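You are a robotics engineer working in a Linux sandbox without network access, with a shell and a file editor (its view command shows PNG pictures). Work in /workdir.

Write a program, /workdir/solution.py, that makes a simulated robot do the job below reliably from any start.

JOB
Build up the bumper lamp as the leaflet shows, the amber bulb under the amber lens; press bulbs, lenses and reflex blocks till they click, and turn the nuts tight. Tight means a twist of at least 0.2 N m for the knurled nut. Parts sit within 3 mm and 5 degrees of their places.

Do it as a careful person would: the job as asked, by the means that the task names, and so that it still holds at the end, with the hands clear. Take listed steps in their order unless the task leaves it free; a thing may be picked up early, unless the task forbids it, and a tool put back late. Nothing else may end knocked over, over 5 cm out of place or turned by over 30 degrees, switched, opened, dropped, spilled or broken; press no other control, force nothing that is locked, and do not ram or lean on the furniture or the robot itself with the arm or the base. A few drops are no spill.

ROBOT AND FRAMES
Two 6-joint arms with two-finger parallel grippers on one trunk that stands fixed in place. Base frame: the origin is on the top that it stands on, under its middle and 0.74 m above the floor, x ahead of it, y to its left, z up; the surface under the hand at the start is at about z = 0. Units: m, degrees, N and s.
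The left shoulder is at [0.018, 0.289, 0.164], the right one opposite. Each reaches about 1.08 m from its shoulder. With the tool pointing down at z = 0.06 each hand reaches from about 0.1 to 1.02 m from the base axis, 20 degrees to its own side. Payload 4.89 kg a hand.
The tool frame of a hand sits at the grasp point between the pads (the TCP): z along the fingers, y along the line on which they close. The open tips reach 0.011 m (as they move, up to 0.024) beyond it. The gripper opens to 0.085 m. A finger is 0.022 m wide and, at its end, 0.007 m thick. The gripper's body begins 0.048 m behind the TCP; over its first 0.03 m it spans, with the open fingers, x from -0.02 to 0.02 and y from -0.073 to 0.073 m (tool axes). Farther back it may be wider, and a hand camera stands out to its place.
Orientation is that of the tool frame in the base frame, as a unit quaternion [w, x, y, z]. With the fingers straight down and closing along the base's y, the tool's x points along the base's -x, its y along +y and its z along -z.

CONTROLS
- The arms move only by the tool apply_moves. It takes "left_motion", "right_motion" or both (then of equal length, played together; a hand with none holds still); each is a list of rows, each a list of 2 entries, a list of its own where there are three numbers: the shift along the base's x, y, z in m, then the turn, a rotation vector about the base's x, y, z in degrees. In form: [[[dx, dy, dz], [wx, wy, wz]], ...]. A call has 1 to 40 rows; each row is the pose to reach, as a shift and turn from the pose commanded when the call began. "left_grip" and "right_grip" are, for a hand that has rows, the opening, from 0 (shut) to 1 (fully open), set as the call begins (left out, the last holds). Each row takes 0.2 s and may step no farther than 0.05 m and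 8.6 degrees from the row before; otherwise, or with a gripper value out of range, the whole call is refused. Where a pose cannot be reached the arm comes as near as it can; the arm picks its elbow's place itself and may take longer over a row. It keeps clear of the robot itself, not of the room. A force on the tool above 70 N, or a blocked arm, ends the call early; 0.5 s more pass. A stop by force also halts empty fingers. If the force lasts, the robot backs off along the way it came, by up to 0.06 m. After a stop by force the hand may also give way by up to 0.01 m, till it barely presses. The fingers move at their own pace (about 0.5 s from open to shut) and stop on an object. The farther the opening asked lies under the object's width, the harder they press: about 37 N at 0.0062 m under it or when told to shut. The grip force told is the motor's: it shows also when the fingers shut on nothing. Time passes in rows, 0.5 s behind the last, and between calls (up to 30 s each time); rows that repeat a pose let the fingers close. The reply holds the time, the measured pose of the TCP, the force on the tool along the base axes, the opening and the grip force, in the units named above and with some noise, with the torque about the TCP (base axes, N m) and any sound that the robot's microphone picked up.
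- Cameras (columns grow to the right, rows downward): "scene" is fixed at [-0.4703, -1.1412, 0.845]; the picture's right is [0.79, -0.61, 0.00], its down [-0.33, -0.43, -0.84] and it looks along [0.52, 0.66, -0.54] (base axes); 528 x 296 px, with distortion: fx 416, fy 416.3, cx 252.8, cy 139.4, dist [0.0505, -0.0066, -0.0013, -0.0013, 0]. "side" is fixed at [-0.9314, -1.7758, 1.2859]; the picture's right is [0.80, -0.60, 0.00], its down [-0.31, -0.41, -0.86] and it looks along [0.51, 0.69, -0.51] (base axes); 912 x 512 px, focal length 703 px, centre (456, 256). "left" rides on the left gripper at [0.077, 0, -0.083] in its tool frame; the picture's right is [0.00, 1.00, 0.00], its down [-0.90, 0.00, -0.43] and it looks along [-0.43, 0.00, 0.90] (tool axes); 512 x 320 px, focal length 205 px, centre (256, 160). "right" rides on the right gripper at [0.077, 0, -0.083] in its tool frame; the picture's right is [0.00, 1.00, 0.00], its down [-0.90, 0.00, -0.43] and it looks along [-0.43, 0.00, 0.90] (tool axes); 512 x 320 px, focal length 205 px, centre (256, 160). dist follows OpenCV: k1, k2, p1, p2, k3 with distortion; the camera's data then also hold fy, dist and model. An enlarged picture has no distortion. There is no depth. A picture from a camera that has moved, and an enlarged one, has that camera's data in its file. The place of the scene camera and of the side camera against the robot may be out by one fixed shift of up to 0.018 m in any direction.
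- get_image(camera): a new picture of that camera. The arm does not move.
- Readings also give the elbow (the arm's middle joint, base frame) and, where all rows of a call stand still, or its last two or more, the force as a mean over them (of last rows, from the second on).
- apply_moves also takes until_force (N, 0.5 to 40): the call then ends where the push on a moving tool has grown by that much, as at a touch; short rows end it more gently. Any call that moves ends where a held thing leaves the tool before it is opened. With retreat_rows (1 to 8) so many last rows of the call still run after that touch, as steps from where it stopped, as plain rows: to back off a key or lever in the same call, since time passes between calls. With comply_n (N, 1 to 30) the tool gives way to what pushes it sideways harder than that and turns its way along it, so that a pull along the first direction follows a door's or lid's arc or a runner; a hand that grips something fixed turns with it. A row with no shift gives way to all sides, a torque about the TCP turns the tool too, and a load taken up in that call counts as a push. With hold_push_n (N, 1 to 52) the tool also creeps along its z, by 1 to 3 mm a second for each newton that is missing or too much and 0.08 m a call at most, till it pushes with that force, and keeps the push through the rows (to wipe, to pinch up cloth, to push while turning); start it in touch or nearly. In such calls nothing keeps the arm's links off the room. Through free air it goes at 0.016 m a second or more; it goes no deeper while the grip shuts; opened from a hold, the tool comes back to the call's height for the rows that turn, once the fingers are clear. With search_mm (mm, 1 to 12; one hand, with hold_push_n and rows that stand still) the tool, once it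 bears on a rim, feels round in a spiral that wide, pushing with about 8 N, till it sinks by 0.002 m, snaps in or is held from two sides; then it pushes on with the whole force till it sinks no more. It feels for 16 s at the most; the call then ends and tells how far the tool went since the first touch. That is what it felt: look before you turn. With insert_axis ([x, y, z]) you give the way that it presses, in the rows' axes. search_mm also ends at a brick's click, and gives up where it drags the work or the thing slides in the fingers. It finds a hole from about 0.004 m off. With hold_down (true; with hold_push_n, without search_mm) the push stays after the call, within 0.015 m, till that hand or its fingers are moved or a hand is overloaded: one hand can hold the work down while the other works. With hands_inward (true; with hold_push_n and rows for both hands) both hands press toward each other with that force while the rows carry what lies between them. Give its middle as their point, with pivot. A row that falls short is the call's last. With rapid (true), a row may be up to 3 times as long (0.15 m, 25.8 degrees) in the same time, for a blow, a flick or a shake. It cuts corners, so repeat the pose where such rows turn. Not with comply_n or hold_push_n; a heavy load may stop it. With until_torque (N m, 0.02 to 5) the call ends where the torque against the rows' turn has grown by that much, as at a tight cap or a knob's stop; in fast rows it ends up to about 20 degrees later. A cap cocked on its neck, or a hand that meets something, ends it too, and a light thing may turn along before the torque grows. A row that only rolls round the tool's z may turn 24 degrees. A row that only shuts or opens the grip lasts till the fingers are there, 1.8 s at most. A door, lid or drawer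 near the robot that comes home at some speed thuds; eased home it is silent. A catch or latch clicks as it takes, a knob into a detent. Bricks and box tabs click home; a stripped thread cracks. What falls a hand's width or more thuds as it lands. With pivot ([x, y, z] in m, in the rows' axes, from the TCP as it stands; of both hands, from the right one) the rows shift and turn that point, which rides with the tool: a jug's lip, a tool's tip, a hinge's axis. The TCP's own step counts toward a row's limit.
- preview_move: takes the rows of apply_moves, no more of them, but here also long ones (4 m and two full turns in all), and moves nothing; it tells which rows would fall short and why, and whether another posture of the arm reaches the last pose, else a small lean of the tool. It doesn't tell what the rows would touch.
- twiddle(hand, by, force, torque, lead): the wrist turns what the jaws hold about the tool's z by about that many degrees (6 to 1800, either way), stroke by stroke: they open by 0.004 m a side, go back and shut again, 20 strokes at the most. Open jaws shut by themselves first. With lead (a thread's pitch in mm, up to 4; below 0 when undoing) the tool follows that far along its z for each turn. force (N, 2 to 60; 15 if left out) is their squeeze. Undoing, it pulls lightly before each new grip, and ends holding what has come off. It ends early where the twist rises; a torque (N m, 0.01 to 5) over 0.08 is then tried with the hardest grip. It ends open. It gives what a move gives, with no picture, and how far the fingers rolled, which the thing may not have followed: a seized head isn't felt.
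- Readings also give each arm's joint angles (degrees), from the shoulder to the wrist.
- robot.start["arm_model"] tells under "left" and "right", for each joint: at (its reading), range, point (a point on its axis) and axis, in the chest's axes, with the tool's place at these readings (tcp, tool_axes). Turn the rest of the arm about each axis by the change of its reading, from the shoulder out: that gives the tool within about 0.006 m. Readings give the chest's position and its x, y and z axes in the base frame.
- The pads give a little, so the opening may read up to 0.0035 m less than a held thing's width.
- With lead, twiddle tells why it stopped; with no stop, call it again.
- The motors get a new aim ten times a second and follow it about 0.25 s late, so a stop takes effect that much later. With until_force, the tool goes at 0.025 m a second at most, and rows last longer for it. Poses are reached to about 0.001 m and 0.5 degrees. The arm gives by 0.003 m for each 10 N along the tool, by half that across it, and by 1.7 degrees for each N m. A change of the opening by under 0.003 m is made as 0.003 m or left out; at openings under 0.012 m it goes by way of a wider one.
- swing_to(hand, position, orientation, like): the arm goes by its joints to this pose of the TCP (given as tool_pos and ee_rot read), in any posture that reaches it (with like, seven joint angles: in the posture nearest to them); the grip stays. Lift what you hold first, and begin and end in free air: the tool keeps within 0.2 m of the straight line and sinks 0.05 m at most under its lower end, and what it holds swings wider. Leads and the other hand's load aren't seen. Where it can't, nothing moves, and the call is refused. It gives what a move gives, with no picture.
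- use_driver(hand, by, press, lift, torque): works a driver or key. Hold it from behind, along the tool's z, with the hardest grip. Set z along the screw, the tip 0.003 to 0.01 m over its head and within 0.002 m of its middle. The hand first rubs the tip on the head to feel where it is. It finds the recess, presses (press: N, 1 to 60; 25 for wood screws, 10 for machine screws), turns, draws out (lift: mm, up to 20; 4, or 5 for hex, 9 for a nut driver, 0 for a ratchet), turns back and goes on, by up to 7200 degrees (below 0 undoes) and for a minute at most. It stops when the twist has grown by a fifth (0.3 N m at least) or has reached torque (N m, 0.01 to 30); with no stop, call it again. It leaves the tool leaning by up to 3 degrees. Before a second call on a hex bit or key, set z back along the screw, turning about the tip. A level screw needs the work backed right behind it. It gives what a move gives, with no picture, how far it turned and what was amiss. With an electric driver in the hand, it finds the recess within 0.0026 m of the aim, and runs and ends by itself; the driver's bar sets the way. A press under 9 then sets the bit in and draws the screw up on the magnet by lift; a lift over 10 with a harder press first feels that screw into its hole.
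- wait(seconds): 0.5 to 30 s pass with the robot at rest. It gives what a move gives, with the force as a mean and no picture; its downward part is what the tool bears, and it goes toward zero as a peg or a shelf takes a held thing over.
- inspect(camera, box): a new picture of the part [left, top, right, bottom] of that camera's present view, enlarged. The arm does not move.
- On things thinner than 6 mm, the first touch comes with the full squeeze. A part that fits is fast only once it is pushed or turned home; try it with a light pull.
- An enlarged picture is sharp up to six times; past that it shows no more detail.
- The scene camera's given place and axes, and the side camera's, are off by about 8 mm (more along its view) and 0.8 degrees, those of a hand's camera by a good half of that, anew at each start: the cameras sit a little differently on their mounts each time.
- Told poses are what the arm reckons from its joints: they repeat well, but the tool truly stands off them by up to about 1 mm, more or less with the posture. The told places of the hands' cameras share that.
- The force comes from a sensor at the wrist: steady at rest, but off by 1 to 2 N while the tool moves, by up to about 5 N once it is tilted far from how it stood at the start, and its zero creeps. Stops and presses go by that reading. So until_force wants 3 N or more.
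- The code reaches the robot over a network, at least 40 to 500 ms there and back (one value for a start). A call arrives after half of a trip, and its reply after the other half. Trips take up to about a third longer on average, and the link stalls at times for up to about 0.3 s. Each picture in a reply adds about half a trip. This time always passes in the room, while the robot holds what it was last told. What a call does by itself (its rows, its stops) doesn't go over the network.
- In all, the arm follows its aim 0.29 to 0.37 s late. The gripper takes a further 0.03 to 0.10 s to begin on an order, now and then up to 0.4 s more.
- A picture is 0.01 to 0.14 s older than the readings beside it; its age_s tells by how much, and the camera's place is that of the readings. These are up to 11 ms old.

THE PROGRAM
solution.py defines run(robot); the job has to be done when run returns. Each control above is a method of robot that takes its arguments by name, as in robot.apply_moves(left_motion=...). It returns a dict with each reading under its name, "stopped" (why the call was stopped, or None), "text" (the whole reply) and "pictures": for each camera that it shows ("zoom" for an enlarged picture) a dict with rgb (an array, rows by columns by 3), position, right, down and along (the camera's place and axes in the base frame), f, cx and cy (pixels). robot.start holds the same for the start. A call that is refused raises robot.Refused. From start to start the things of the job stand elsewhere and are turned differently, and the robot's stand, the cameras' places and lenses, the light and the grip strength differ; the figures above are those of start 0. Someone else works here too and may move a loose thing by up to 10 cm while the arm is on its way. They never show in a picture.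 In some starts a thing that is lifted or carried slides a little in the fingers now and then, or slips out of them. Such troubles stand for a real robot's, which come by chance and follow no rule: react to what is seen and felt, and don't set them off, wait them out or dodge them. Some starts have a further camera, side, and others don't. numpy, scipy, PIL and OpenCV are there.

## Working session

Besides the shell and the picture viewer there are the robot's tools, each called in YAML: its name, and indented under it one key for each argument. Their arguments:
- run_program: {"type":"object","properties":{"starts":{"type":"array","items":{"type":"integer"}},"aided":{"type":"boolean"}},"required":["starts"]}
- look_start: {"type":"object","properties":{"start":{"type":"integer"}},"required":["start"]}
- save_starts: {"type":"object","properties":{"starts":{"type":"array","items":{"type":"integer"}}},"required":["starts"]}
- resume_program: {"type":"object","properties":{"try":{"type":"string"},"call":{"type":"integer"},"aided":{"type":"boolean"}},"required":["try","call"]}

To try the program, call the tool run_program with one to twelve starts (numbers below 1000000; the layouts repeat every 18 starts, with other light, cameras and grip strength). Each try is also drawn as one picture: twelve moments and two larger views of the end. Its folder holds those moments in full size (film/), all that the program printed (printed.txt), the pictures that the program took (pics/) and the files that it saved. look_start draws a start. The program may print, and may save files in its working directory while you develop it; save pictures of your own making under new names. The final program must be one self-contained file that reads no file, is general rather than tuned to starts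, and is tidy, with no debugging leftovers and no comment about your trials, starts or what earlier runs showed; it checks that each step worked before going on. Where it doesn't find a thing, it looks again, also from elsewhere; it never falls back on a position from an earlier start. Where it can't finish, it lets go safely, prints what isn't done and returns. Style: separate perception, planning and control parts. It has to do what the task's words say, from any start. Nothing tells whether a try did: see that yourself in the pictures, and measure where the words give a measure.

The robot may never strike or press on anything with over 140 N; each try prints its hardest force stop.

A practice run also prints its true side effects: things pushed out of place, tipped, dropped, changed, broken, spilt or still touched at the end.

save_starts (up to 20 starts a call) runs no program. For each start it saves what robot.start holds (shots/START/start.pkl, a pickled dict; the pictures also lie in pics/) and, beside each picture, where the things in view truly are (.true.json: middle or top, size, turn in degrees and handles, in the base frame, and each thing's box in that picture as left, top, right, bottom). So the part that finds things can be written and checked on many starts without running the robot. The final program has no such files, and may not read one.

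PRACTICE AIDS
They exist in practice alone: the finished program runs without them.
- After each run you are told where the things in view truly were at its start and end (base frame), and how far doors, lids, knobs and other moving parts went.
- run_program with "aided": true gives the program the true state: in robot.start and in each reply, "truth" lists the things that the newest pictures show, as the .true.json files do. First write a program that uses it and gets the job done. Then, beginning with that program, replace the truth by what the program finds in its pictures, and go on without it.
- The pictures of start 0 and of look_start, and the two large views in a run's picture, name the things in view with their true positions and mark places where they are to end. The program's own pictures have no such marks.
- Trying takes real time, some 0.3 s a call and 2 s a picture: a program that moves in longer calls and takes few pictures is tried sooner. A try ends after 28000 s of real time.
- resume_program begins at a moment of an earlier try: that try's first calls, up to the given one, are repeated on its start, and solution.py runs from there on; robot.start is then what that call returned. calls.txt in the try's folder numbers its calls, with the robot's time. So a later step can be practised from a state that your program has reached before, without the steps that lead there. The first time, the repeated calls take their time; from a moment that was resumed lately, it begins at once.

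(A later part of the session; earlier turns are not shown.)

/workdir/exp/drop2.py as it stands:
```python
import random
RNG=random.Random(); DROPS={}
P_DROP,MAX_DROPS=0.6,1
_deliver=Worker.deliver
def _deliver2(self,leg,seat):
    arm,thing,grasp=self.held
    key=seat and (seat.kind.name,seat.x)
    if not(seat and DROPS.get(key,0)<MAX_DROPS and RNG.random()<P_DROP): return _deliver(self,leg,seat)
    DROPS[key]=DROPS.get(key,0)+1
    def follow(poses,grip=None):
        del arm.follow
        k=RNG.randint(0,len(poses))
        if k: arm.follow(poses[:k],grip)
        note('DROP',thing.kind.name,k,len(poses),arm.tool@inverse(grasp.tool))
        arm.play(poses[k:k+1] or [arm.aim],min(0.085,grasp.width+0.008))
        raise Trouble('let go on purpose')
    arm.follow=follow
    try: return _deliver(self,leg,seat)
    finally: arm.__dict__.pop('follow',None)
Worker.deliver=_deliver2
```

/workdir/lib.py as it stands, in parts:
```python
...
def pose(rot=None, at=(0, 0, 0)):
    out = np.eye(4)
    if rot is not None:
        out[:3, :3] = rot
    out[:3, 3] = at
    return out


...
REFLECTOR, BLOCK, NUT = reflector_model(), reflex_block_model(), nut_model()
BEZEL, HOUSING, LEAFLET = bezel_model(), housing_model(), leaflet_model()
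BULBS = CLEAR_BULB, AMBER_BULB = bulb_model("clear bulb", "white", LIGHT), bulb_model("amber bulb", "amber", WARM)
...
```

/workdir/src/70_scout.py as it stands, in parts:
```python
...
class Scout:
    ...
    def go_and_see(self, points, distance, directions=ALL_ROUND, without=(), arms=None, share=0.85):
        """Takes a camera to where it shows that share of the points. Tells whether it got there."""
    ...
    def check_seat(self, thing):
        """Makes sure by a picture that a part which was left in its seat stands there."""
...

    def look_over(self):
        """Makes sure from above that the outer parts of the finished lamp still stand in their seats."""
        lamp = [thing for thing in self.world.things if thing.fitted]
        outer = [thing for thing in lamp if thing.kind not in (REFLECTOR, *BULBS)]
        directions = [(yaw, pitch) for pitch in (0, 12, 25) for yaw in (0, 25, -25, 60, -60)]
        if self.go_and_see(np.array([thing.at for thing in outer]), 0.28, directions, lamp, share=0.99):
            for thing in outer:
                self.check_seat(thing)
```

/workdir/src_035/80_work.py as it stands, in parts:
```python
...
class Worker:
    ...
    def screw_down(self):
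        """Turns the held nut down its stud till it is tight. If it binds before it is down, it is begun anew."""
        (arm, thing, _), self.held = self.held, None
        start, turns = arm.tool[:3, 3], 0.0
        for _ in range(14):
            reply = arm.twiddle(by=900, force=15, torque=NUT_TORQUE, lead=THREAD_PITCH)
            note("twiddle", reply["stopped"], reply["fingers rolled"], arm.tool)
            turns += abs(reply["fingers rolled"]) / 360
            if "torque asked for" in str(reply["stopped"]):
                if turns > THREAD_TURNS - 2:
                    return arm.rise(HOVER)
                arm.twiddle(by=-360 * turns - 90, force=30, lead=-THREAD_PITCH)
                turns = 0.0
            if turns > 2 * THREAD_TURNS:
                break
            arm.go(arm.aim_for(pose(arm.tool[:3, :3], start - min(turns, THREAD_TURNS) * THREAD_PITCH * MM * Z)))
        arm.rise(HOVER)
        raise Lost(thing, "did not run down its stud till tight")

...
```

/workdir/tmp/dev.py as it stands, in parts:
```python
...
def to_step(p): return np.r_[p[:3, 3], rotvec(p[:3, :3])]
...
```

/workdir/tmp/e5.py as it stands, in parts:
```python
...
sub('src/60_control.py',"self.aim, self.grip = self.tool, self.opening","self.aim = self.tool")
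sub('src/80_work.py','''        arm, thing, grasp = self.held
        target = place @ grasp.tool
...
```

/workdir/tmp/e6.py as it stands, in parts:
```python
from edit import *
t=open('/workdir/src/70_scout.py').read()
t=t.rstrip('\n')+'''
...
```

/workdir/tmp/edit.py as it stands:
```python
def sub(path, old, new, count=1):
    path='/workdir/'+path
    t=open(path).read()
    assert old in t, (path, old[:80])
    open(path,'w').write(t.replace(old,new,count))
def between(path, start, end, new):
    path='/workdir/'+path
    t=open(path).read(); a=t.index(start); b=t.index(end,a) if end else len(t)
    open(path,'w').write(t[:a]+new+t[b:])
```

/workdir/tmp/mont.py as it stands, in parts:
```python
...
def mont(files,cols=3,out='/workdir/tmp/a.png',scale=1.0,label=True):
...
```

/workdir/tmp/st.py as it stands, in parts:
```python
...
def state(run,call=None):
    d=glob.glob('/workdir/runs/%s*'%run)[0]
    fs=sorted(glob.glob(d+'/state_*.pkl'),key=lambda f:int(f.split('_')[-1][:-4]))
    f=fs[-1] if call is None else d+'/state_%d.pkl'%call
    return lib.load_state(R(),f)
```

```bash
cd /workdir && grep -h "twiddle None" runs/03[346]*/log.txt runs/02[3-9]*/log.txt | awk '{print $5}' | sort -n | uniq -c; grep -A1 "^#482 " runs/036_start505/replies.txt | cut -c1-1200; grep -A1 "^#112 " runs/036_start505/replies.txt | cut -c1-900; sed -n 80,112p runs/036_start505/log.txt | cut -c1-170
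```

```text
      1 410
     40 420
      6 430
      2 440
      2 450
      1 470
      3 500
      1 540
      1 550
      1 570
    173 900
#482 twiddle {'hand': 'left', 'by': 900, 'force': 15, 'torque': 0.32, 'lead': 1.0}
   time_s: 1389.2 | left_tool_pos: [0.2501, 0.2994, 0.0734] | left_ee_rot: [-0.002, -0.419, 0.908, 0.0] | left_force: [-0.1, 0.1, 1.5] | left_mean force: [-0.12, 0.19, 1.51] | left_ft_torque: [-0.01, -0.02, 0.01] | left_opening: 0.0389 | left_finger_force: 0.0 | left_joint angles: [-4.3, -39.0, 0.0, 156.0, 116.8, 89.9, 45.4] | left_elbow: [-0.206, 0.3931, 0.4941] | right_tool_pos: [-0.2313, -0.7436, 0.2865] | right_ee_rot: [0.001, 0.966, 0.26, 0.004] | right_force: [-1.5, 0.6, -0.8] | right_mean force: [-1.44, 0.54, -0.76] | right_ft_torque: [-0.15, -0.23, 0.02] | right_opening: 0.0392 | right_finger_force: 0.1 | right_joint angles: [-150.0, -9.8, 0.0, 107.7, 97.4, 89.8, -0.1] | right_elbow: [0.1262, -0.39, 0.583] | chest position: [0.0001, -0.0001, 0.1642] | chest axes: [[1.0, 0.0, 0.0], [0.0, 1.0, 0.0], [0.0, 0.0, 1.0]] | fingers rolled: 430.0 | strokes: 7
#112 apply_moves {'right_motion': 1}
   time_s: 309.3 | left_tool_pos: [-0.2314, 0.7434, 0.2862] | left_ee_rot: [0.0, 0.965, -0.261, 0.0] | left_force: [-0.5, 0.6, 0.9] | left_ft_torque: [-0.05, -0.07, -0.02] | left_opening: 0.0428 | left_finger_force: 0.0 | left_joint angles: [-150.0, -10.0, 0.0, 107.9, 97.9, 90.0, -0.2] | left_elbow: [0.127, 0.389, 0.5831] | right_tool_pos: [0.1963, 0.4547, 0.0724] | right_ee_rot: [-0.409, 0.221, 0.879, 0.102] | right_force: [0.7, -0.2, -2.3] | right_ft_torque: [0.12, 0.28, 0.0] | right_opening: 0.0468 | right_finger_force: 0.1 | right_joint angles: [60.0, 59.9, 0.0, 51.9, 109.6, 40.2, 87.2] | right_elbow: [0.2381, -0.098, 0.3769] | right hand out of reach,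 approached as far as the arm can: row 1 (row 1: the arm would meet the robot's body; short by 0.012 m and 0.0 degrees) | right joints allow a turn about the tool's z of: [0.0, -120.0] | chest position: [0.0001, -0.0001, 0.1642] | chest
 287 #116 no way
 288 #116 leg reflector (right False 19.27 0.006 [-16.4 0.0 16.4 166.3 -0.0 68.9] [260.0 -200.0 10.2 0.0 -0.0 -178.2])
 289 #117 no way
 291 #117 leg reflector (left False 19.29 0.006 [-16.4 0.0 16.4 166.3 -0.0 68.9] [480.0 400.0 10.2 0.0 0.0 -58.2])
 302 #120 no way
 303 #120 leg reflector (left False 19.37 0.006 [0.0 -17.0 11.9 -94.2 -94.2 -49.0] [480.0 400.0 10.2 0.0 -0.0 -148.2])
 308 #123 refit reflector 0.8403 1 [2.2 -0.8 0.0 -0.1 0.0 0.1]
 310 #125 down False [-0.0 0.4 0.3 0.1 0.1 -0.4]
 311 #126 shut 0.052 0.0516
 314 #127 leg reflector (left False 11.08 0.006 [0.0 -17.0 11.9 -94.2 -94.2 -49.0] [480.0 400.0 10.2 0.0 -0.0 -148.2])
 321 #129 in hand 0.6503 0.9375 [0.8 -1.2 2.3 0.1 0.0 -0.2]
 327 #132 set down [-0.0 -0.2 0.9 -0.1 0.0 0.2]
 329 #134 leg reflector (left True 0.4095 0.006 [0.0 0.0 21.7 0.0 180.0 0.0] [250.8 213.2 34.1 -0.0 0.1 90.0])
 336 #137 refit reflector 0.8447 1 [-0.2 0.6 0.1 -0.1 0.1 0.1]
 338 #139 down False [0.5 0.5 0.0 -0.0 0.5 0.0]
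 340 #140 shut 0.0347 0.035
 341 #141 leg reflector (left True 0.7168 0.006 [0.0 0.0 21.7 0.0 180.0 0.0] [250.8 213.2 34.1 -0.0 0.1 90.0])
 350 #144 in hand 0.9027 0.875 [-1.6 -1.2 -0.1 -0.1 0.0 0.0]
 357 #147 pushed [0.3 0.0 0.3 0.2 -0.0 0.1] [-2.2 0.3 7.2]
 360 #150 seated 0.8298 0.9125 [0.7 -0.4 0.0 0.2 0.0 0.2]
 360 #150 STATE None
 360 #150 ===== clear bulb -64
 360 #150 leg clear bulb (left True 4.257 0.006 [-17.4 -4.7 19.7 -16.6 124.1 8.7] [250.7 85.2 50.3 -0.0 0.1 90.0])
 370 #155 refit clear bulb 0.9528 1 [-1.0 0.5 0.2 -68.0 166.2 -0.1]
 372 #155 joint 0.9672 1 [0.5 -0.2 -0.4 0.0 -0.1 -0.0]
 375 #157 down False [0.3 -0.1 -0.1 -0.0 -0.0 0.1]
 377 #158 shut 0.0193 0.02
 379 #159 leg clear bulb (left True 2.244 0.006 [17.4 4.6 19.7 152.7 19.7 -79.5] [250.7 85.2 50.3 -0.1 -0.0 -90.0])
 390 #162 in hand 0.8375 0.6339 [0.4 -1.2 1.1 -0.3 -0.0 -0.3]
 396 #165 pushed [0.1 -0.7 0.1 0.1 -0.1 0.0] [0.6 1.3 5.4]
 404 #170 seated 0.9216 0.8689 [0.0 0.9 0.9 0.8 -1.1 0.2]
 407 #172 touch [0.1 -0.4 1.1 0.1 0.2 0.2]
 411 #173 press 25 [0.1 -0.7 -0.3 0.4 -0.1 0.2] 0
```

```bash
cd /workdir/tmp && cat > e7.py <<'EOF'
from edit import *
between('src/70_scout.py','    def look_over(self):',None,'''    def look_over(self):
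        """Makes sure from above that the outer parts of the finished lamp still stand in their seats."""
        lamp = [self.world.housing] + [thing for thing in self.world.things if thing.fitted]
        outer = [thing for thing in lamp if thing.kind not in (HOUSING, REFLECTOR, *BULBS)]
        directions = [(yaw, pitch) for pitch in (0, 12, 25) for yaw in (0, 25, -25, 60, -60)]
        if self.go_and_see(np.array([thing.at for thing in outer]), 0.28, directions, lamp):
            for thing in outer:
                self.check_seat(thing)
''')
sub('src/80_work.py','for _ in range(14):','for _ in range(20):')
EOF
python3 e7.py; cd ..; python3 build.py exp/common.py exp/drop2.py; python3 tmp/lint.py | grep -v "undefined .* top"
```

```text
2572 lines
```

run_program:
  starts: [600,601,602,603,604,605]
  aided: true

```text
start 600: the program ran to its end; ended at 2091 s after 723 calls; force stops 0; side effects: none; picture: runs/037_start600/film.png
truly, at the start (base frame, m): chrome reflector middle [0.154, 0.624, 0.01], turned 19.0 degrees; chrome reflector middle [0.152, 0.524, 0.01], turned 163.0 degrees; chrome reflector middle [0.274, 0.641, 0.01], turned -60.0 degrees; lamp bezel middle [0.373, 0.102, 0.018], turned -80.0 degrees; amber bulb middle [0.209, 0.367, 0.01], turned 80.0 degrees; clear bulb middle [0.37, 0.325, 0.01], turned -134.0 degrees; clear bulb middle [0.435, 0.314, 0.01], turned 127.0 degrees; amber lamp lens middle [0.318, -0.338, 0.022], turned 68.0 degrees; red lamp lens middle [0.051, -0.126, 0.022], turned -114.0 degrees; white lamp lens middle [0.371, -0.124, 0.022], turned 177.0 degrees; red reflex block middle [0.107, 0.011, 0.013], turned 103.0 degrees; red reflex block middle [0.145, -0.135, 0.013], turned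 155.0 degrees; knurled nut middle [0.469, -0.226, 0.008], turned 81.0 degrees; knurled nut middle [0.283, -0.217, 0.008], turned 19.0 degrees; leaflet middle [0.591, 0.047, 0.133], turned -91.0 degrees; bezel rest middle [0.366, 0.146, 0.006], turned -89.0 degrees
truly, at the end (base frame, m): chrome reflector middle [0.25, 0.149, 0.034], turned 90.0 degrees; chrome reflector middle [0.25, 0.214, 0.034], turned 90.0 degrees; chrome reflector middle [0.25, 0.085, 0.034], turned -90.0 degrees; lamp bezel middle [0.25, 0.149, 0.036], turned -90.0 degrees; clear bulb middle [0.25, 0.086, 0.049], turned -90.0 degrees; amber lamp lens middle [0.25, 0.214, 0.051], turned -90.0 degrees; red lamp lens middle [0.25, 0.15, 0.051], turned 90.0 degrees; white lamp lens middle [0.25, 0.086, 0.051], turned -90.0 degrees; red reflex block middle [0.25, 0.259, 0.037], turned -89.0 degrees; red reflex block middle [0.25, 0.041, 0.037], turned 91.0 degrees; knurled nut middle [0.25, 0.3, 0.05], turned 17.0 degrees; knurled nut middle [0.25, 0.0, 0.05], turned -45.0 degrees
While fitting the reflector: let go on purpose.
While fitting the reflector: the reflector slipped out of the fingers.
While fitting the reflector: let go on purpose.
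While fitting the reflector: the reflector slipped out of the fingers.
While fitting the clear bulb: let go on purpose.
While fitting the clear bulb: the clear bulb slipped out of the fingers.
While fitting the clear bulb: let go on purpose.
While fitting the clear bulb: the clear bulb slipped out of the fingers.
While fitting the amber bulb: let go on purpose.
While fitting the amber bulb: the amber bulb slipped out of the fingers.
While fitting the white lens: let go on purpose.
While fitting the white lens: the white lens slipped out of the fingers.
While fitting the red lens: let go on purpose.
While fitting the red lens: the red lens slipped out of the fingers.
While fitting the amber lens: let go on purpose.
While fitting the amber lens: the amber lens slipped out of the fingers.
While fitting the reflex block: let go on purpose.
While fitting the reflex block: the reflex block slipped out of the fingers.
While fitting the nut: let go on purpose.
While fitting the nut: the nut slipped out of the fingers.
While fitting the nut: the nut was not gripped as planned.
The lamp is built up.

start 601: the program ran to its end; ended at 2080 s after 712 calls; force stops 0; side effects: none; picture: runs/037_start601/film.png
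truly, at the start (base frame, m): chrome reflector middle [0.32, 0.318, 0.01], turned -122.0 degrees; chrome reflector middle [0.042, 0.234, 0.01], turned -33.0 degrees; chrome reflector middle [0.139, 0.239, 0.01], turned 89.0 degrees; lamp bezel middle [0.417, -0.09, 0.015], turned 92.0 degrees; amber bulb middle [0.328, 0.114, 0.01], turned 34.0 degrees; clear bulb middle [0.242, 0.208, 0.01], turned -111.0 degrees; clear bulb middle [0.383, 0.23, 0.012], turned 139.0 degrees; amber lamp lens middle [0.231, -0.498, 0.022], turned 9.0 degrees; red lamp lens middle [0.372, -0.313, 0.022], turned 97.0 degrees; white lamp lens middle [0.021, -0.267, 0.022], turned 8.0 degrees; red reflex block middle [0.263, -0.317, 0.013], turned -108.0 degrees; red reflex block middle [0.317, -0.585, 0.013], turned -170.0 degrees; knurled nut middle [0.444, -0.491, 0.008], turned -43.0 degrees; knurled nut middle [0.264, -0.39, 0.008], turned -52.0 degrees; leaflet middle [0.575, -0.047, 0.133], turned -93.0 degrees; bulb stand middle [0.418, 0.206, 0.008], turned -95.0 degrees
truly, at the end (base frame, m): chrome reflector middle [0.25, -0.05, 0.034], turned 90.0 degrees; chrome reflector middle [0.25, 0.015, 0.034], turned 90.0 degrees; chrome reflector middle [0.25, -0.114, 0.034], turned -90.0 degrees; lamp bezel middle [0.418, -0.046, 0.018], turned -89.0 degrees; amber bulb middle [0.25, 0.014, 0.049], turned -90.0 degrees; clear bulb middle [0.25, -0.114, 0.049], turned -89.0 degrees; clear bulb middle [0.25, -0.05, 0.049], turned 90.0 degrees; amber lamp lens middle [0.25, 0.014, 0.051], turned -90.0 degrees; red lamp lens middle [0.25, -0.05, 0.051], turned 90.0 degrees; white lamp lens middle [0.25, -0.114, 0.051], turned -90.0 degrees; red reflex block middle [0.25, -0.159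, 0.037], turned 91.0 degrees; red reflex block middle [0.25, 0.059, 0.037], turned -90.0 degrees; knurled nut middle [0.444, -0.491, 0.008], turned -43.0 degrees; knurled nut middle [0.264, -0.39, 0.008], turned -52.0 degrees
While fitting the reflector: let go on purpose.
While fitting the reflector: the reflector slipped out of the fingers.
While fitting the reflector: let go on purpose.
While fitting the reflector: the reflector slipped out of the fingers.
While fitting the clear bulb: let go on purpose.
While fitting the clear bulb: the clear bulb slipped out of the fingers.
While fitting the white lens: let go on purpose.
While fitting the white lens: the white lens slipped out of the fingers.
While fitting the red lens: let go on purpose.
While fitting the red lens: the red lens slipped out of the fingers.
While fitting the amber lens: let go on purpose.
While fitting the amber lens: the amber lens slipped out of the fingers.
While fitting the reflex block: let go on purpose.
While fitting the reflex block: the reflex block slipped out of the fingers.
While fitting the bezel: the right hand lost what it held.
While fitting the bezel: the bezel slipped out of the fingers.
While fitting the bezel: let go on purpose.
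While fitting the bezel: the bezel slipped out of the fingers.
While fitting the bezel: the bezel is not where it was.
While fitting the bezel: the bezel is not where it was.
While fitting the bezel: the bezel is not where it was.
While fitting the bezel: the bezel is not where it was.
While fitting the bezel: the bezel is not where it was.
While fitting the bezel: the bezel is not where it was.
While fitting the bezel: the bezel is not where it was.
While fitting the bezel: the bezel is not where it was.
Stopped: the bezel could not be fitted. Not fitted: bezel, nut, nut.

start 602: the program ran to its end; ended at 896 s after 322 calls; force stops 0; side effects: none; picture: runs/037_start602/film.png
truly, at the start (base frame, m): chrome reflector middle [0.081, 0.181, 0.01], turned -131.0 degrees; chrome reflector middle [0.436, 0.284, 0.01], turned -176.0 degrees; chrome reflector middle [0.327, 0.155, 0.01], turned 70.0 degrees; lamp bezel middle [0.31, -0.072, 0.018], turned -91.0 degrees; amber bulb middle [0.108, 0.292, 0.01], turned 91.0 degrees; clear bulb middle [0.094, -0.02, 0.01], turned -2.0 degrees; clear bulb middle [0.163, 0.344, 0.01], turned -140.0 degrees; amber lamp lens middle [0.285, -0.406, 0.022], turned -69.0 degrees; red lamp lens middle [0.242, -0.546, 0.022], turned 13.0 degrees; white lamp lens middle [0.323, -0.296, 0.022], turned 167.0 degrees; red reflex block middle [0.154, -0.358, 0.013], turned -89.0 degrees; red reflex block middle [0.186, -0.42, 0.013], turned 114.0 degrees; knurled nut middle [0.021, -0.273, 0.008], turned 71.0 degrees; knurled nut middle [0.11, -0.57, 0.008], turned -156.0 degrees; leaflet middle [0.486, -0.053, 0.133], turned -88.0 degrees; spray can middle [0.615, 0.46, 0.1], turned -96.0 degrees
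truly, at the end (base frame, m): chrome reflector middle [0.2, -0.1, 0.034], turned -90.0 degrees; chrome reflector middle [0.201, -0.036, 0.034], turned -90.0 degrees; chrome reflector middle [0.2, -0.164, 0.034], turned 90.0 degrees; lamp bezel middle [0.31, -0.072, 0.018], turned -91.0 degrees; amber bulb middle [0.108, 0.292, 0.01], turned 91.0 degrees; clear bulb middle [0.2, -0.164, 0.049], turned -91.0 degrees; clear bulb middle [0.322, -0.119, 0.013], turned 166.0 degrees; amber lamp lens middle [0.285, -0.406, 0.022], turned -69.0 degrees; red lamp lens middle [0.242, -0.546, 0.022], turned 13.0 degrees; white lamp lens middle [0.323, -0.296, 0.022], turned 167.0 degrees; red reflex block middle [0.154, -0.358, 0.013], turned -89.0 degrees; red reflex block middle [0.186, -0.42, 0.013], turned 114.0 degrees; knurled nut middle [0.021, -0.273, 0.008], turned 71.0 degrees; knurled nut middle [0.11, -0.57, 0.008], turned -156.0 degrees
While fitting the clear bulb: let go on purpose.
While fitting the clear bulb: the clear bulb slipped out of the fingers.
While fitting the clear bulb: the clear bulb lies where no grasp was found for it.
While fitting the clear bulb: the clear bulb lies where no grasp was found for it.
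While fitting the clear bulb: the clear bulb lies where no grasp was found for it.
While fitting the clear bulb: the clear bulb lies where no grasp was found for it.
While fitting the clear bulb: the clear bulb lies where no grasp was found for it.
While fitting the clear bulb: the clear bulb lies where no grasp was found for it.
While fitting the clear bulb: the clear bulb lies where no grasp was found for it.
While fitting the clear bulb: the clear bulb lies where no grasp was found for it.
While fitting the clear bulb: the clear bulb lies where no grasp was found for it.
While fitting the clear bulb: the clear bulb lies where no grasp was found for it.
While fitting the clear bulb: the clear bulb lies where no grasp was found for it.
While fitting the clear bulb: the clear bulb lies where no grasp was found for it.
Stopped: the clear bulb could not be fitted. Not fitted: clear bulb, amber bulb, white lens, red lens, amber lens, reflex block, reflex block, bezel, nut, nut.

start 603: the program ran to its end; ended at 2294 s after 812 calls; force stops 0; side effects: none; picture: runs/037_start603/film.png
truly, at the start (base frame, m): chrome reflector middle [0.162, 0.023, 0.01], turned 171.0 degrees; chrome reflector middle [0.074, -0.124, 0.01], turned 104.0 degrees; chrome reflector middle [0.455, 0.182, 0.01], turned 127.0 degrees; lamp bezel middle [0.354, -0.248, 0.018], turned -89.0 degrees; amber bulb middle [0.252, 0.003, 0.01], turned -32.0 degrees; clear bulb middle [0.384, 0.234, 0.01], turned -162.0 degrees; clear bulb middle [0.437, -0.156, 0.01], turned -32.0 degrees; amber lamp lens middle [0.076, -0.629, 0.022], turned 104.0 degrees; red lamp lens middle [0.502, -0.701, 0.022], turned -31.0 degrees; white lamp lens middle [0.277, -0.534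, 0.022], turned -30.0 degrees; red reflex block middle [0.159, -0.573, 0.013], turned -81.0 degrees; red reflex block middle [0.474, -0.496, 0.013], turned 172.0 degrees; knurled nut middle [0.486, -0.563, 0.008], turned -132.0 degrees; knurled nut middle [0.284, -0.614, 0.008], turned -168.0 degrees; leaflet middle [0.593, -0.244, 0.133], turned -92.0 degrees; bulb stand middle [0.315, 0.07, 0.008], turned -90.0 degrees
truly, at the end (base frame, m): chrome reflector middle [0.25, -0.25, 0.034], turned 90.0 degrees; chrome reflector middle [0.25, -0.314, 0.034], turned -90.0 degrees; chrome reflector middle [0.25, -0.186, 0.034], turned 90.0 degrees; lamp bezel middle [0.25, -0.249, 0.036], turned 90.0 degrees; amber bulb middle [0.25, -0.186, 0.049], turned 89.0 degrees; clear bulb middle [0.25, -0.25, 0.049], turned 88.0 degrees; clear bulb middle [0.25, -0.314, 0.049], turned 90.0 degrees; amber lamp lens middle [0.25, -0.186, 0.051], turned 90.0 degrees; red lamp lens middle [0.25, -0.25, 0.051], turned -90.0 degrees; white lamp lens middle [0.25, -0.314, 0.051], turned 90.0 degrees; red reflex block middle [0.25, -0.141, 0.037], turned 90.0 degrees; red reflex block middle [0.25, -0.359, 0.037], turned -89.0 degrees; knurled nut middle [0.25, -0.1, 0.049], turned -72.0 degrees; knurled nut middle [0.25, -0.4, 0.05], turned -166.0 degrees
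While fitting the reflector: let go on purpose.
While fitting the reflector: the reflector slipped out of the fingers.
While fitting the reflector: let go on purpose.
While fitting the reflector: the reflector slipped out of the fingers.
While fitting the clear bulb: let go on purpose.
While fitting the clear bulb: the clear bulb slipped out of the fingers.
While fitting the clear bulb: the clear bulb could not be reached: the fingers met something.
While fitting the clear bulb: let go on purpose.
While fitting the clear bulb: the clear bulb slipped out of the fingers.
While fitting the white lens: let go on purpose.
While fitting the white lens: the white lens slipped out of the fingers.
While fitting the red lens: let go on purpose.
While fitting the red lens: the red lens slipped out of the fingers.
While fitting the amber lens: the right hand lost what it held.
While fitting the amber lens: the amber lens slipped out of the fingers.
While fitting the amber lens: let go on purpose.
While fitting the amber lens: the amber lens slipped out of the fingers.
While fitting the reflex block: let go on purpose.
While fitting the reflex block: the reflex block slipped out of the fingers.
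While fitting the reflex block: let go on purpose.
While fitting the reflex block: the reflex block slipped out of the fingers.
While fitting the bezel: let go on purpose.
While fitting the bezel: the bezel slipped out of the fingers.
While fitting the nut: let go on purpose.
While fitting the nut: the nut slipped out of the fingers.
While fitting the nut: let go on purpose.
While fitting the nut: the nut slipped out of the fingers.
The lamp is built up.

start 604: the program ran to its end; ended at 2259 s after 743 calls; force stops 0; side effects: none; picture: runs/037_start604/film.png
truly, at the start (base frame, m): chrome reflector middle [0.173, 0.36, 0.01], turned 83.0 degrees; chrome reflector middle [0.418, 0.077, 0.01], turned -37.0 degrees; chrome reflector middle [0.205, 0.104, 0.01], turned 152.0 degrees; lamp bezel middle [0.428, -0.165, 0.012], turned -94.0 degrees; amber bulb middle [0.061, 0.163, 0.01], turned 178.0 degrees; clear bulb middle [0.142, 0.012, 0.01], turned 48.0 degrees; clear bulb middle [0.398, 0.225, 0.01], turned 142.0 degrees; amber lamp lens middle [0.28, -0.418, 0.022], turned -107.0 degrees; red lamp lens middle [0.104, -0.216, 0.022], turned 110.0 degrees; white lamp lens middle [0.4, -0.528, 0.022], turned 34.0 degrees; red reflex block middle [0.155, -0.534, 0.013], turned -90.0 degrees; red reflex block middle [0.288, -0.545, 0.013], turned 0.0 degrees; knurled nut middle [0.516, -0.469, 0.008], turned 31.0 degrees; knurled nut middle [0.224, -0.602, 0.008], turned -97.0 degrees; leaflet middle [0.604, -0.055, 0.133], turned -91.0 degrees; parts box middle [0.645, -0.67, 0.05], turned -86.0 degrees
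truly, at the end (base frame, m): chrome reflector middle [0.25, -0.086, 0.034], turned -90.0 degrees; chrome reflector middle [0.25, -0.15, 0.034], turned 90.0 degrees; chrome reflector middle [0.25, -0.215, 0.034], turned 90.0 degrees; lamp bezel middle [0.25, -0.151, 0.036], turned -90.0 degrees; amber bulb middle [0.25, -0.086, 0.049], turned 90.0 degrees; clear bulb middle [0.25, -0.214, 0.049], turned 90.0 degrees; clear bulb middle [0.25, -0.15, 0.049], turned 90.0 degrees; amber lamp lens middle [0.25, -0.086, 0.051], turned 90.0 degrees; red lamp lens middle [0.25, -0.15, 0.051], turned -90.0 degrees; white lamp lens middle [0.25, -0.214, 0.051], turned -90.0 degrees; red reflex block middle [0.25, -0.041, 0.037], turned 90.0 degrees; red reflex block middle [0.25, -0.259, 0.037], turned -90.0 degrees; knurled nut middle [0.25, -0.3, 0.049], turned -71.0 degrees; knurled nut middle [0.25, 0.0, 0.049], turned -172.0 degrees
While fitting the reflector: let go on purpose.
While fitting the reflector: the reflector slipped out of the fingers.
While fitting the clear bulb: let go on purpose.
While fitting the clear bulb: the clear bulb slipped out of the fingers.
While fitting the amber bulb: let go on purpose.
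While fitting the amber bulb: the amber bulb slipped out of the fingers.
While fitting the white lens: the white lens is not where it was.
While fitting the white lens: let go on purpose.
While fitting the white lens: the white lens slipped out of the fingers.
While fitting the red lens: let go on purpose.
While fitting the red lens: the red lens slipped out of the fingers.
While fitting the amber lens: let go on purpose.
While fitting the amber lens: the amber lens slipped out of the fingers.
While fitting the reflex block: let go on purpose.
While fitting the reflex block: the reflex block slipped out of the fingers.
While fitting the reflex block: let go on purpose.
While fitting the reflex block: the reflex block slipped out of the fingers.
While fitting the bezel: let go on purpose.
While fitting the bezel: the bezel slipped out of the fingers.
While fitting the nut: let go on purpose.
While fitting the nut: the nut slipped out of the fingers.
The lamp is built up.

start 605: the program ran to its end; ended at 2678 s after 861 calls; force stops 0; side effects: none; picture: runs/037_start605/film.png
truly, at the start (base frame, m): chrome reflector middle [0.356, 0.137, 0.01], turned -55.0 degrees; chrome reflector middle [0.196, 0.266, 0.01], turned 69.0 degrees; chrome reflector middle [0.194, 0.151, 0.01], turned -113.0 degrees; lamp bezel middle [0.336, -0.113, 0.018], turned -88.0 degrees; amber bulb middle [0.12, 0.18, 0.01], turned -141.0 degrees; clear bulb middle [0.406, 0.341, 0.01], turned -58.0 degrees; clear bulb middle [0.447, 0.249, 0.01], turned -149.0 degrees; amber lamp lens middle [0.105, -0.545, 0.022], turned -164.0 degrees; red lamp lens middle [0.342, -0.436, 0.022], turned -114.0 degrees; white lamp lens middle [0.334, -0.612, 0.022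], turned -2.0 degrees; red reflex block middle [0.228, -0.446, 0.013], turned 96.0 degrees; red reflex block middle [0.062, -0.236, 0.013], turned 135.0 degrees; knurled nut middle [0.431, -0.428, 0.008], turned 24.0 degrees; knurled nut middle [0.075, -0.608, 0.008], turned -11.0 degrees; leaflet middle [0.541, -0.14, 0.133], turned -96.0 degrees; bezel rest middle [0.336, -0.113, 0.006], turned -88.0 degrees
truly, at the end (base frame, m): chrome reflector middle [0.2, -0.164, 0.034], turned 90.0 degrees; chrome reflector middle [0.199, -0.036, 0.034], turned -90.0 degrees; chrome reflector middle [0.2, -0.1, 0.034], turned -89.0 degrees; lamp bezel middle [0.199, -0.099, 0.036], turned -90.0 degrees; amber bulb middle [0.2, -0.036, 0.049], turned 89.0 degrees; clear bulb middle [0.2, -0.1, 0.049], turned -91.0 degrees; clear bulb middle [0.2, -0.164, 0.049], turned 89.0 degrees; amber lamp lens middle [0.2, -0.036, 0.051], turned -90.0 degrees; red lamp lens middle [0.2, -0.1, 0.051], turned -90.0 degrees; white lamp lens middle [0.2, -0.164, 0.051], turned 90.0 degrees; red reflex block middle [0.2, 0.009, 0.037], turned -90.0 degrees; red reflex block middle [0.2, -0.209, 0.037], turned -90.0 degrees; knurled nut middle [0.2, -0.25, 0.05], turned 130.0 degrees; knurled nut middle [0.2, 0.05, 0.049], turned -107.0 degrees
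While fitting the reflector: let go on purpose.
While fitting the reflector: the reflector slipped out of the fingers.
While fitting the reflector: let go on purpose.
While fitting the reflector: the reflector slipped out of the fingers.
While fitting the reflector: let go on purpose.
While fitting the reflector: the reflector slipped out of the fingers.
While fitting the clear bulb: let go on purpose.
While fitting the clear bulb: the clear bulb slipped out of the fingers.
While fitting the amber bulb: let go on purpose.
While fitting the amber bulb: the amber bulb slipped out of the fingers.
While fitting the amber bulb: the amber bulb could not be reached: the fingers met something.
While fitting the amber bulb: the amber bulb could not be reached: the fingers met something.
While fitting the amber bulb: the amber bulb could not be reached: the fingers met something.
While fitting the white lens: let go on purpose.
While fitting the white lens: the white lens slipped out of the fingers.
While fitting the red lens: let go on purpose.
While fitting the red lens: the red lens slipped out of the fingers.
While fitting the amber lens: let go on purpose.
While fitting the amber lens: the amber lens slipped out of the fingers.
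While fitting the reflex block: let go on purpose.
While fitting the reflex block: the reflex block slipped out of the fingers.
While fitting the reflex block: the reflex block could not be reached: the fingers met something.
While fitting the nut: let go on purpose.
While fitting the nut: the nut slipped out of the fingers.
While fitting the nut: let go on purpose.
While fitting the nut: the nut slipped out of the fingers.
Stopped: the nut does not stand in its seat. Not fitted: nothing.
```

```bash
cd /workdir && for s in 600 603 604 605; do tail -10 runs/037_start$s/log.txt | grep seated | cut -c11-100; echo; done; sed -n '/===== bezel/,$p' runs/037_start601/log.txt | head -48 | cut -c1-190; cat tmp/st.py tmp/sv.py | head -60
```

```text
seated 0.9225 0.5458 [0.7 -0.2 -0.2 -0.3 0.4 0.0]
seated 0.8393 0.55 [0.5 0.5 1.5 -0.0 2.2 0.2]
seated 0.475 1 [0.4 0.2 0.7 -1.0 0.1 -0.5]
seated 0.9963 0.8208 [0.2 0.8 2.3 -0.3 -0.0 -0.2]
seated 0.968 1 [-0.6 0.2 0.3 0.4 2.1 0.2]
seated 0.9267 0.8167 [0.3 0.3 -1.1 0.3 -0.0 -0.1]
seated 0.7404 0.5292 [0.4 0.7 -0.8 -0.5 0.7 1.4]
seated 0.4677 1 [0.3 -0.4 1.7 -0.5 -0.3 -0.2]

seated 0.931 0.8833 [-0.1 0.8 2.7 -0.3 -0.1 -0.1]
seated 0.9792 1 [0.2 -0.0 0.7 0.0 -0.9 0.1]
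seated 0.9154 0.8125 [-0.0 0.2 -1.1 0.0 -0.1 -0.3]
seated 0.8012 0.5583 [-0.5 -0.2 0.2 -0.2 0.4 0.2]
seated 0.8749 0.525 [0.1 1.2 -2.1 -0.8 -1.2 -0.1]
seated 0.9549 0.5542 [0.5 0.5 -0.0 -0.0 -0.3 -0.1]
seated 0.468 1 [0.1 0.0 0.9 -0.5 0.5 0.4]
seated 0.448 1 [0.1 0.2 0.7 0.2 0.5 -0.4]

seated 0.4585 1 [-0.4 -0.1 1.0 -0.1 -0.2 -0.3]
seated 0.9963 0.8167 [-0.5 0.9 3.0 -0.3 -0.1 -0.1]
seated 0.9685 1 [-0.8 0.2 0.5 0.8 0.9 -0.1]
seated 0.8958 0.8167 [-0.4 0.1 -0.9 0.3 -0.2 0.1]
seated 0.8723 0.5417 [0.2 0.4 1.8 -0.5 -0.0 -0.3]
seated 0.6787 0.5583 [-0.3 0.4 -0.4 -0.3 1.6 0.7]
seated 0.9106 0.5542 [0.2 -0.4 0.1 -0.5 0.1 -0.0]
seated 0.4151 1 [-0.3 0.2 1.3 -0.1 -0.1 -0.1]

seated 0.9731 0.5625 [-0.3 0.8 0.0 -0.0 0.0 -0.1]
seated 0.9265 0.5292 [0.4 -0.4 -0.9 -0.0 0.1 -0.3]
seated 0.9959 0.8083 [0.1 1.0 2.2 0.0 -0.0 -0.1]
seated 0.9675 1 [0.1 0.2 0.7 0.1 0.0 0.1]
seated 0.8832 0.8167 [0.1 0.4 -1.1 0.2 0.0 0.2]
seated 0.8023 0.5625 [0.7 0.4 0.0 -0.0 -0.5 0.5]
seated 0.4417 1 [0.1 -0.2 0.3 1.1 0.5 -0.3]
seated 0.3859 1 [0.3 0.4 0.5 0.1 0.9 0.1]

1590 #588 ===== bezel 0
1590 #588 leg bezel (right True 10.79 0.006 [60.0 0.0 16.5 180.0 0.0 0.0] [249.2 -51.6 36.3 -0.1 0.0 -89.8])
1592 #590 refit bezel 0.828 0.6292 [-1.7 1.5 0.5 0.1 0.0 -0.1]
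1594 #592 down False [0.1 0.5 0.3 -0.1 -0.0 -0.3]
1595 #593 shut 0.058 0.058
1596 #594 TROUBLE the right hand lost what it held
1597 #596 TROUBLE the bezel slipped out of the fingers
1695 #603 fallen bezel (0.975 1 [420.4 -84.5 12.2 10.6 10.2 85.4])
1695 #603 ADD bezel [420.4 -84.5 12.2 10.6 10.2 85.4] [-0.003724 0.232 0.9727] (lamp bezel [0.4268 -0.4622 -0.815] 86 13)
1695 #603 leg bezel (left False 19.63 0.006 [35.0 25.7 21.5 180.0 0.0 0.0] [360.0 520.0 5.6 0.0 -0.0 85.8])
1719 #607 refit bezel 0.9449 0.5375 [-0.6 -0.2 0.3 0.2 -0.0 0.2]
1721 #609 down False [0.3 0.5 -0.0 0.3 -0.3 0.2]
1722 #610 shut 0.0068 0.0065
1723 #611 leg bezel (left False 12.48 0.006 [35.0 25.7 21.5 180.0 0.0 0.0] [360.0 520.0 5.6 0.0 -0.0 86.0])
1728 #613 in hand 0.9965 0.2875 [-0.5 0.2 0.0 0.0 -0.0 -0.1]
1731 #616 set down [-0.4 -0.2 0.5 0.1 -0.1 -0.1]
1733 #618 leg bezel (left True 2.403 0.006 [-35.0 0.0 16.5 0.0 180.0 0.0] [249.2 -51.6 36.3 -0.1 0.0 -89.8])
1736 #621 refit bezel 0.9291 0.6583 [-0.9 -1.9 0.1 0.0 0.0 -0.0]
1737 #623 down False [0.3 0.5 0.2 -0.3 -0.1 0.2]
1738 #624 shut 0.058 0.058
1739 #625 leg bezel (left True 0.4418 0.006 [-35.0 0.0 16.5 0.0 180.0 0.0] [249.2 -51.6 36.3 -0.1 0.0 -89.8])
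1746 #627 DROP bezel 29 31 [254.8 -58.6 179.6 -0.4 -0.1 -89.7]
1747 #628 TROUBLE let go on purpose
1748 #630 TROUBLE the bezel slipped out of the fingers
1831 #637 fallen bezel (0.6598 0.6109 [249.4 -51.0 35.0 0.1 -6.3 -89.4])
1831 #637 ADD bezel [249.4 -51.0 35.0 0.1 -6.3 -89.4] [0.06879 0.071 0.9951] (chrome reflector [-0.645 -0.9897 1.021] 90 0)
1832 #637 leg bezel (right True 2.418 0.006 [35.0 0.0 16.5 180.0 0.0 0.0] [249.2 -51.6 36.3 -0.1 0.0 -89.8])
1851 #642 refit bezel 0.5955 0.3333 [1.6 1.6 0.2 -0.3 0.0 0.1]
1851 #642 TROUBLE the bezel is not where it was
1954 #649 fallen bezel (0.8055 0.5422 [249.9 -50.8 26.1 0.6 -1.2 -89.9])
1954 #649 ADD bezel [249.9 -50.8 26.1 0.6 -1.2 -89.9] [0.005825 0.01987 0.9998] (chrome reflector [-0.1456 -0.7682 -7.901] 90 0)
1955 #649 leg bezel (right True 3.692 0.006 [35.0 0.0 16.5 180.0 0.0 0.0] [249.2 -51.6 36.3 -0.1 0.0 -89.8])
1971 #652 refit bezel 0.9311 0.09583 [-0.1 0.0 -0.2 0.4 0.0 0.0]
1971 #652 TROUBLE the bezel is not where it was
2040 #659 fallen bezel (0.8212 0.5636 [250.0 -50.8 26.1 0.5 -0.8 -90.0])
2040 #659 ADD bezel [250.0 -50.8 26.1 0.5 -0.8 -90.0] [0.003131 0.01448 0.9999] (chrome reflector [-0.0153 -0.7593 -7.915] 90 0)
2040 #659 leg bezel (right True 3.872 0.006 [35.0 0.0 16.5 180.0 0.0 0.0] [249.2 -51.6 36.3 -0.1 0.0 -89.8])
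2059 #662 refit bezel 0.7955 0.125 [0.4 -0.0 0.0 0.0 -0.0 -0.4]
2059 #662 TROUBLE the bezel is not where it was
2150 #669 fallen bezel (0.8816 0.4614 [250.0 -50.2 25.6 0.8 -1.9 -89.9])
2150 #669 ADD bezel [250.0 -50.2 25.6 0.8 -1.9 -89.9] [0.01199 0.02936 0.9995] (chrome reflector [0.01364 -0.2386 -8.413] 90 0)
2150 #669 leg bezel (right True 4.005 0.006 [35.0 0.0 16.5 180.0 0.0 0.0] [249.2 -51.6 36.3 -0.1 0.0 -89.8])
2167 #672 refit bezel 0.9081 0.05 [0.0 -0.0 0.0 0.0 -0.0 -0.2]
2167 #672 TROUBLE the bezel is not where it was
2245 #679 fallen bezel (0.8046 0.5789 [249.9 -50.7 26.1 0.7 -1.0 -90.0])
2245 #679 ADD bezel [249.9 -50.7 26.1 0.7 -1.0 -90.0] [0.003425 0.01835 0.9998] (chrome reflector [-0.09938 -0.7111 -7.931] 90 0)
2245 #679 leg bezel (right True 3.759 0.006 [35.0 0.0 16.5 180.0 0.0 0.0] [249.2 -51.6 36.3 -0.1 0.0 -89.8])
2263 #682 refit bezel 0.7945 0.1083 [-0.1 0.0 -0.1 0.3 -0.0 -0.0]
from dev import *
import os
os.chdir('/workdir/tmp')
src=open('/workdir/exp/common.py').read()
exec(src,lib.__dict__)
from lib import *
class R:
    Refused=Exception
    start={}
def state(run,call=None):
    d=glob.glob('/workdir/runs/%s*'%run)[0]
    fs=sorted(glob.glob(d+'/state_*.pkl'),key=lambda f:int(f.split('_')[-1][:-4]))
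    f=fs[-1] if call is None else d+'/state_%d.pkl'%call
    return lib.load_state(R(),f)
from st import *
import json,re,ast
def readings_at(d):
    out={};last=None
    for line in open(d+'/replies.txt'):
        if line.startswith('#'): n=int(line.split()[0][1:]); out[n]=last
        else:
            last={}
            for part in line.split('|'):
                if ': ' in part:
                    k,v=part.strip().split(': ',1)
                    try: last[k]=ast.literal_eval(v)
                    except Exception: pass
            out[n]=last
    return out
def survey_of(run):
    d=glob.glob('/workdir/runs/%s'%run)[0]
    first=min(int(f.split('_')[-1][:-4]) for f in glob.glob(d+'/state_*.pkl'))
    rig=state(run,first); R=readings_at(d); ps=[]
    firstzoom=min(int(os.path.basename(f)[:3]) for f in glob.glob(d+'/pics/*_zoom.json'))
    calls=[int(l.split()[0][1:]) for l in open(d+'/replies.txt') if 'get_image' in l]
    for f in sorted(glob.glob(d+'/pics/0*_[lr]*.json')):
        n=int(os.path.basename(f)[:3])
        if n==0 or n>firstzoom or 'true' in f: continue
        hand='left' if 'left' in f else 'right'; rig.readings.update(R[calls[len(ps)]]); arm=rig.arms[HANDS.index(hand)]
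        data=json.load(open(f)); data['rgb']=cv2.imread(f[:-4]+'png')[:,:,::-1]
        ps.append(Picture(data,arm.camera_fix,hand,arm.tool,arm.opening,rig.rods(arm,arm.joints,rig.other(arm).joints)))
    return rig,ps
```

```bash
cd /workdir && grep -h " bezel (" runs/03[3467]*/log.txt | grep -v "leg\|fallen\|ADD" | awk '{print $4}' | tr -d '(' | sort -n | tr '\n' ' '; echo; sed -n '/DROP/,$p' runs/037_start602/log.txt | head -22 | cut -c1-190; ls runs/037_start602/state*; ls runs/037_start602/pics | tail -4
```

```text
0.74 0.74 0.8 0.85 0.87 0.87 0.88 0.88 0.88 0.89 0.89 0.91 0.91 0.91 0.91 0.91 0.92 0.92 0.92 0.93 0.93 0.94 0.94 0.94 0.94 0.95 0.96 0.97 
 356 #135 DROP clear bulb 19 20 [199.5 -164.4 128.2 0.4 -0.2 90.2]
 357 #136 TROUBLE let go on purpose
 359 #138 TROUBLE the clear bulb slipped out of the fingers
 377 #148 changes ([0.32 -0.12 0.012])
 393 #150 spot [0.32 -0.12 0.012] (clear bulb 0.6821 0.8844 [323.8 -118.2 10.1 79.2 -49.6 46.9])
 393 #150 cross 1 (clear bulb 0.6821 0.8844 [323.8 -118.2 10.1 79.2 -49.6 46.9])
 393 #150 ADD clear bulb [323.8 -118.2 10.1 79.2 -49.6 46.9] [0.8842 0.467 0.0002249] (clear bulb [1.808 0.842 -2.948] 166 73)
 398 #150 leg clear bulb (left True 18.7 0.006 [14.0 7.4 23.8 156.1 38.7 -56.8] [199.6 -164.0 49.7 0.1 -0.1 90.2])
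 419 #156 refit clear bulb 0.8087 1 [-2.2 -0.4 3.0 -20.7 -66.2 1.8]
 427 #156 joint 0.8965 0.9859 [-0.2 -0.3 0.0 -8.2 -34.0 11.1]
 440 #156 leg clear bulb (left False 38.74 0.006 [-12.5 -16.7 0.0 37.7 104.3 104.3] [60.0 -160.0 10.0 -33.6 83.7 10.4])
 449 #159 refit clear bulb 0.948 0.7991 [-0.6 0.2 0.1 -5.1 -179.6 -0.2]
 451 #161 down False [0.7 -0.3 0.0 -0.0 -0.1 0.2]
 452 #162 shut 0.0416 0.042
 456 #163 leg clear bulb (left False 13.2 0.006 [12.6 16.6 0.0 86.0 -31.4 -31.4] [60.0 -160.0 10.0 -112.5 -44.5 -120.2])
 461 #165 in hand 0.9572 0.843 [0.1 -0.7 0.5 -0.1 -0.0 0.1]
 467 #168 set down [0.0 -0.3 -0.1 0.2 -0.1 0.2]
 472 #170 leg clear bulb (right True 3.434 0.006 [16.9 4.5 21.2 156.3 20.5 -72.9] [199.6 -164.0 49.7 0.1 -0.1 90.2])
 490 #177 refit clear bulb 0.9575 1 [1.0 -0.5 0.1 0.1 0.0 0.5]
 495 #177 joint 0.9489 1 [0.3 0.4 -0.2 157.6 86.5 0.3]
 498 #179 down False [-0.2 -0.1 -0.8 0.1 0.1 0.4]
 499 #180 shut 0.0192 0.02
runs/037_start602/state_113.pkl
runs/037_start602/state_128.pkl
runs/037_start602/state_195.pkl
runs/037_start602/state_78.pkl
runs/037_start602/state_95.pkl
362_right.json
362_right.png
363_zoom.json
363_zoom.png
```

```bash
cd /workdir && sed -n '/===== clear bulb 0/,$p' runs/037_start602/log.txt | head -16 | cut -c1-190; cd tmp; python3 - <<'EOF'
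from st import *
rig=state('037_start602')
for t in rig.world.things: print(t.kind.name,to_step(t.pose)*U,t.fitted, t.pose[:3,2])
fs=sorted(glob.glob('/workdir/runs/037_start602/pics/*.png'))
print([os.path.basename(f) for f in fs[-70:]][::5])
mont([f for f in fs if 160<=int(os.path.basename(f)[:3])<=185][:6]+fs[-3:],3)
EOF
```

```text
 527 #195 ===== clear bulb 0
 531 #195 leg clear bulb (left False 44.95 0.003 [16.9 -14.9 0.0 32.1 -108.6 -108.6] [300.0 180.0 10.0 -90.1 21.4 -41.1])
 552 #200 refit clear bulb 0.8769 0.7873 [1.3 0.4 0.8 -5.0 0.5 1.3]
 553 #200 leg clear bulb None
 553 #200 TROUBLE the clear bulb lies where no grasp was found for it
 572 #210 changes ([0.32 -0.12 0.012])
 580 #211 spot [0.32 -0.12 0.012] (clear bulb 0.8913 0.8419 [323.0 -118.4 11.3 4.1 -96.2 128.4])
 580 #211 cross 1 (clear bulb 0.8913 0.8419 [323.0 -118.4 11.3 4.1 -96.2 128.4])
 580 #211 ADD clear bulb [323.0 -118.4 11.3 4.1 -96.2 128.4] [0.2403 -0.9229 0.301] (clear bulb [0.9505 0.6427 -1.69] 166 73)
 581 #211 leg clear bulb None
 581 #211 TROUBLE the clear bulb lies where no grasp was found for it
 598 #220 changes ([0.32 -0.12 0.012])
 609 #221 spot [0.32 -0.12 0.012] (clear bulb 0.5542 1 [321.0 -133.5 10.0 -66.6 70.9 66.5])
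 609 #221 cross 1 (clear bulb 0.5542 1 [321.0 -133.5 10.0 -66.6 70.9 66.5])
 619 #223 spot [0.321 -0.1335 0.01002] (clear bulb 0.9495 1 [321.9 -118.9 11.9 73.4 4.0 -21.1])
 630 #223 cross 2 (clear bulb 0.8829 0.9548 [322.2 -118.6 11.2 73.0 2.8 -20.0])
housing [199.44 -99.87  -0.62   0.13  -0.08  90.16] False [ 0. -0.  1.]
leaflet [483.95 -52.37   0.35   0.62  -0.73 -88.19] False [-0.02  0.    1.  ]
bezel [310.75 -72.24  16.99   2.4    1.83  88.89] False [ 0.05 -0.01  1.  ]
parts box [ 596.75 -619.19   -0.5     0.03   -0.07   94.26] False [-0. -0.  1.]
bulb stand [201.91 268.71   0.4    0.09  -0.06  80.44] False [ 0. -0.  1.]
bezel rest [310.72 -72.57  -0.19   0.    -0.01  88.93] False [-0. -0.  1.]
amber lens [ 284.47 -405.52   21.82   58.17   84.54   84.23] False [ 0.93  0.36 -0.  ]
red lens [ 242.44 -544.75   21.6    89.63    9.9    10.04] False [ 0.22 -0.98 -0.  ]
white lens [ 322.21 -296.45   21.74   13.97  120.13  120.65] False [0.23 0.97 0.  ]
reflex block [ 185.99 -419.66   12.92   -0.      0.02  113.78] False [0. 0. 1.]
reflex block [ 153.47 -358.41   12.91   -0.03    0.04   91.  ] False [0. 0. 1.]
nut [  21.21 -273.86    7.63   -0.01   -0.01    0.44] False [-0.  0.  1.]
reflector [ 199.64 -163.95   33.53    0.13   -0.08   90.16] True [ 0. -0.  1.]
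amber bulb [108.09 292.35  10.05 -12.14  89.32 -11.23] False [1.   0.01 0.  ]
reflector [199.46 -99.95  33.68   0.13  -0.08  90.16] True [ 0. -0.  1.]
nut [ 110.09 -569.62    7.58    0.      0.03    1.7 ] False [ 0. -0.  1.]
reflector [199.28 -35.95  33.83   0.13  -0.08  90.16] True [ 0. -0.  1.]
clear bulb [ 199.65 -163.98   48.23    0.08    0.13  -89.84] True [ 0. -0.  1.]
clear bulb [ 321.38 -118.86   13.03    2.77  -96.78  129.62] False [-0.16 -0.94  0.3 ]
['178_zoom.png', '206_zoom.png', '236_left.png', '247_right.png', '258_zoom.png', '269_zoom.png', '280_zoom.png', '292_right.png', '302_left.png', '314_right.png', '323_right.png', '334_left.png', '344_right.png', '355_left.png']
```

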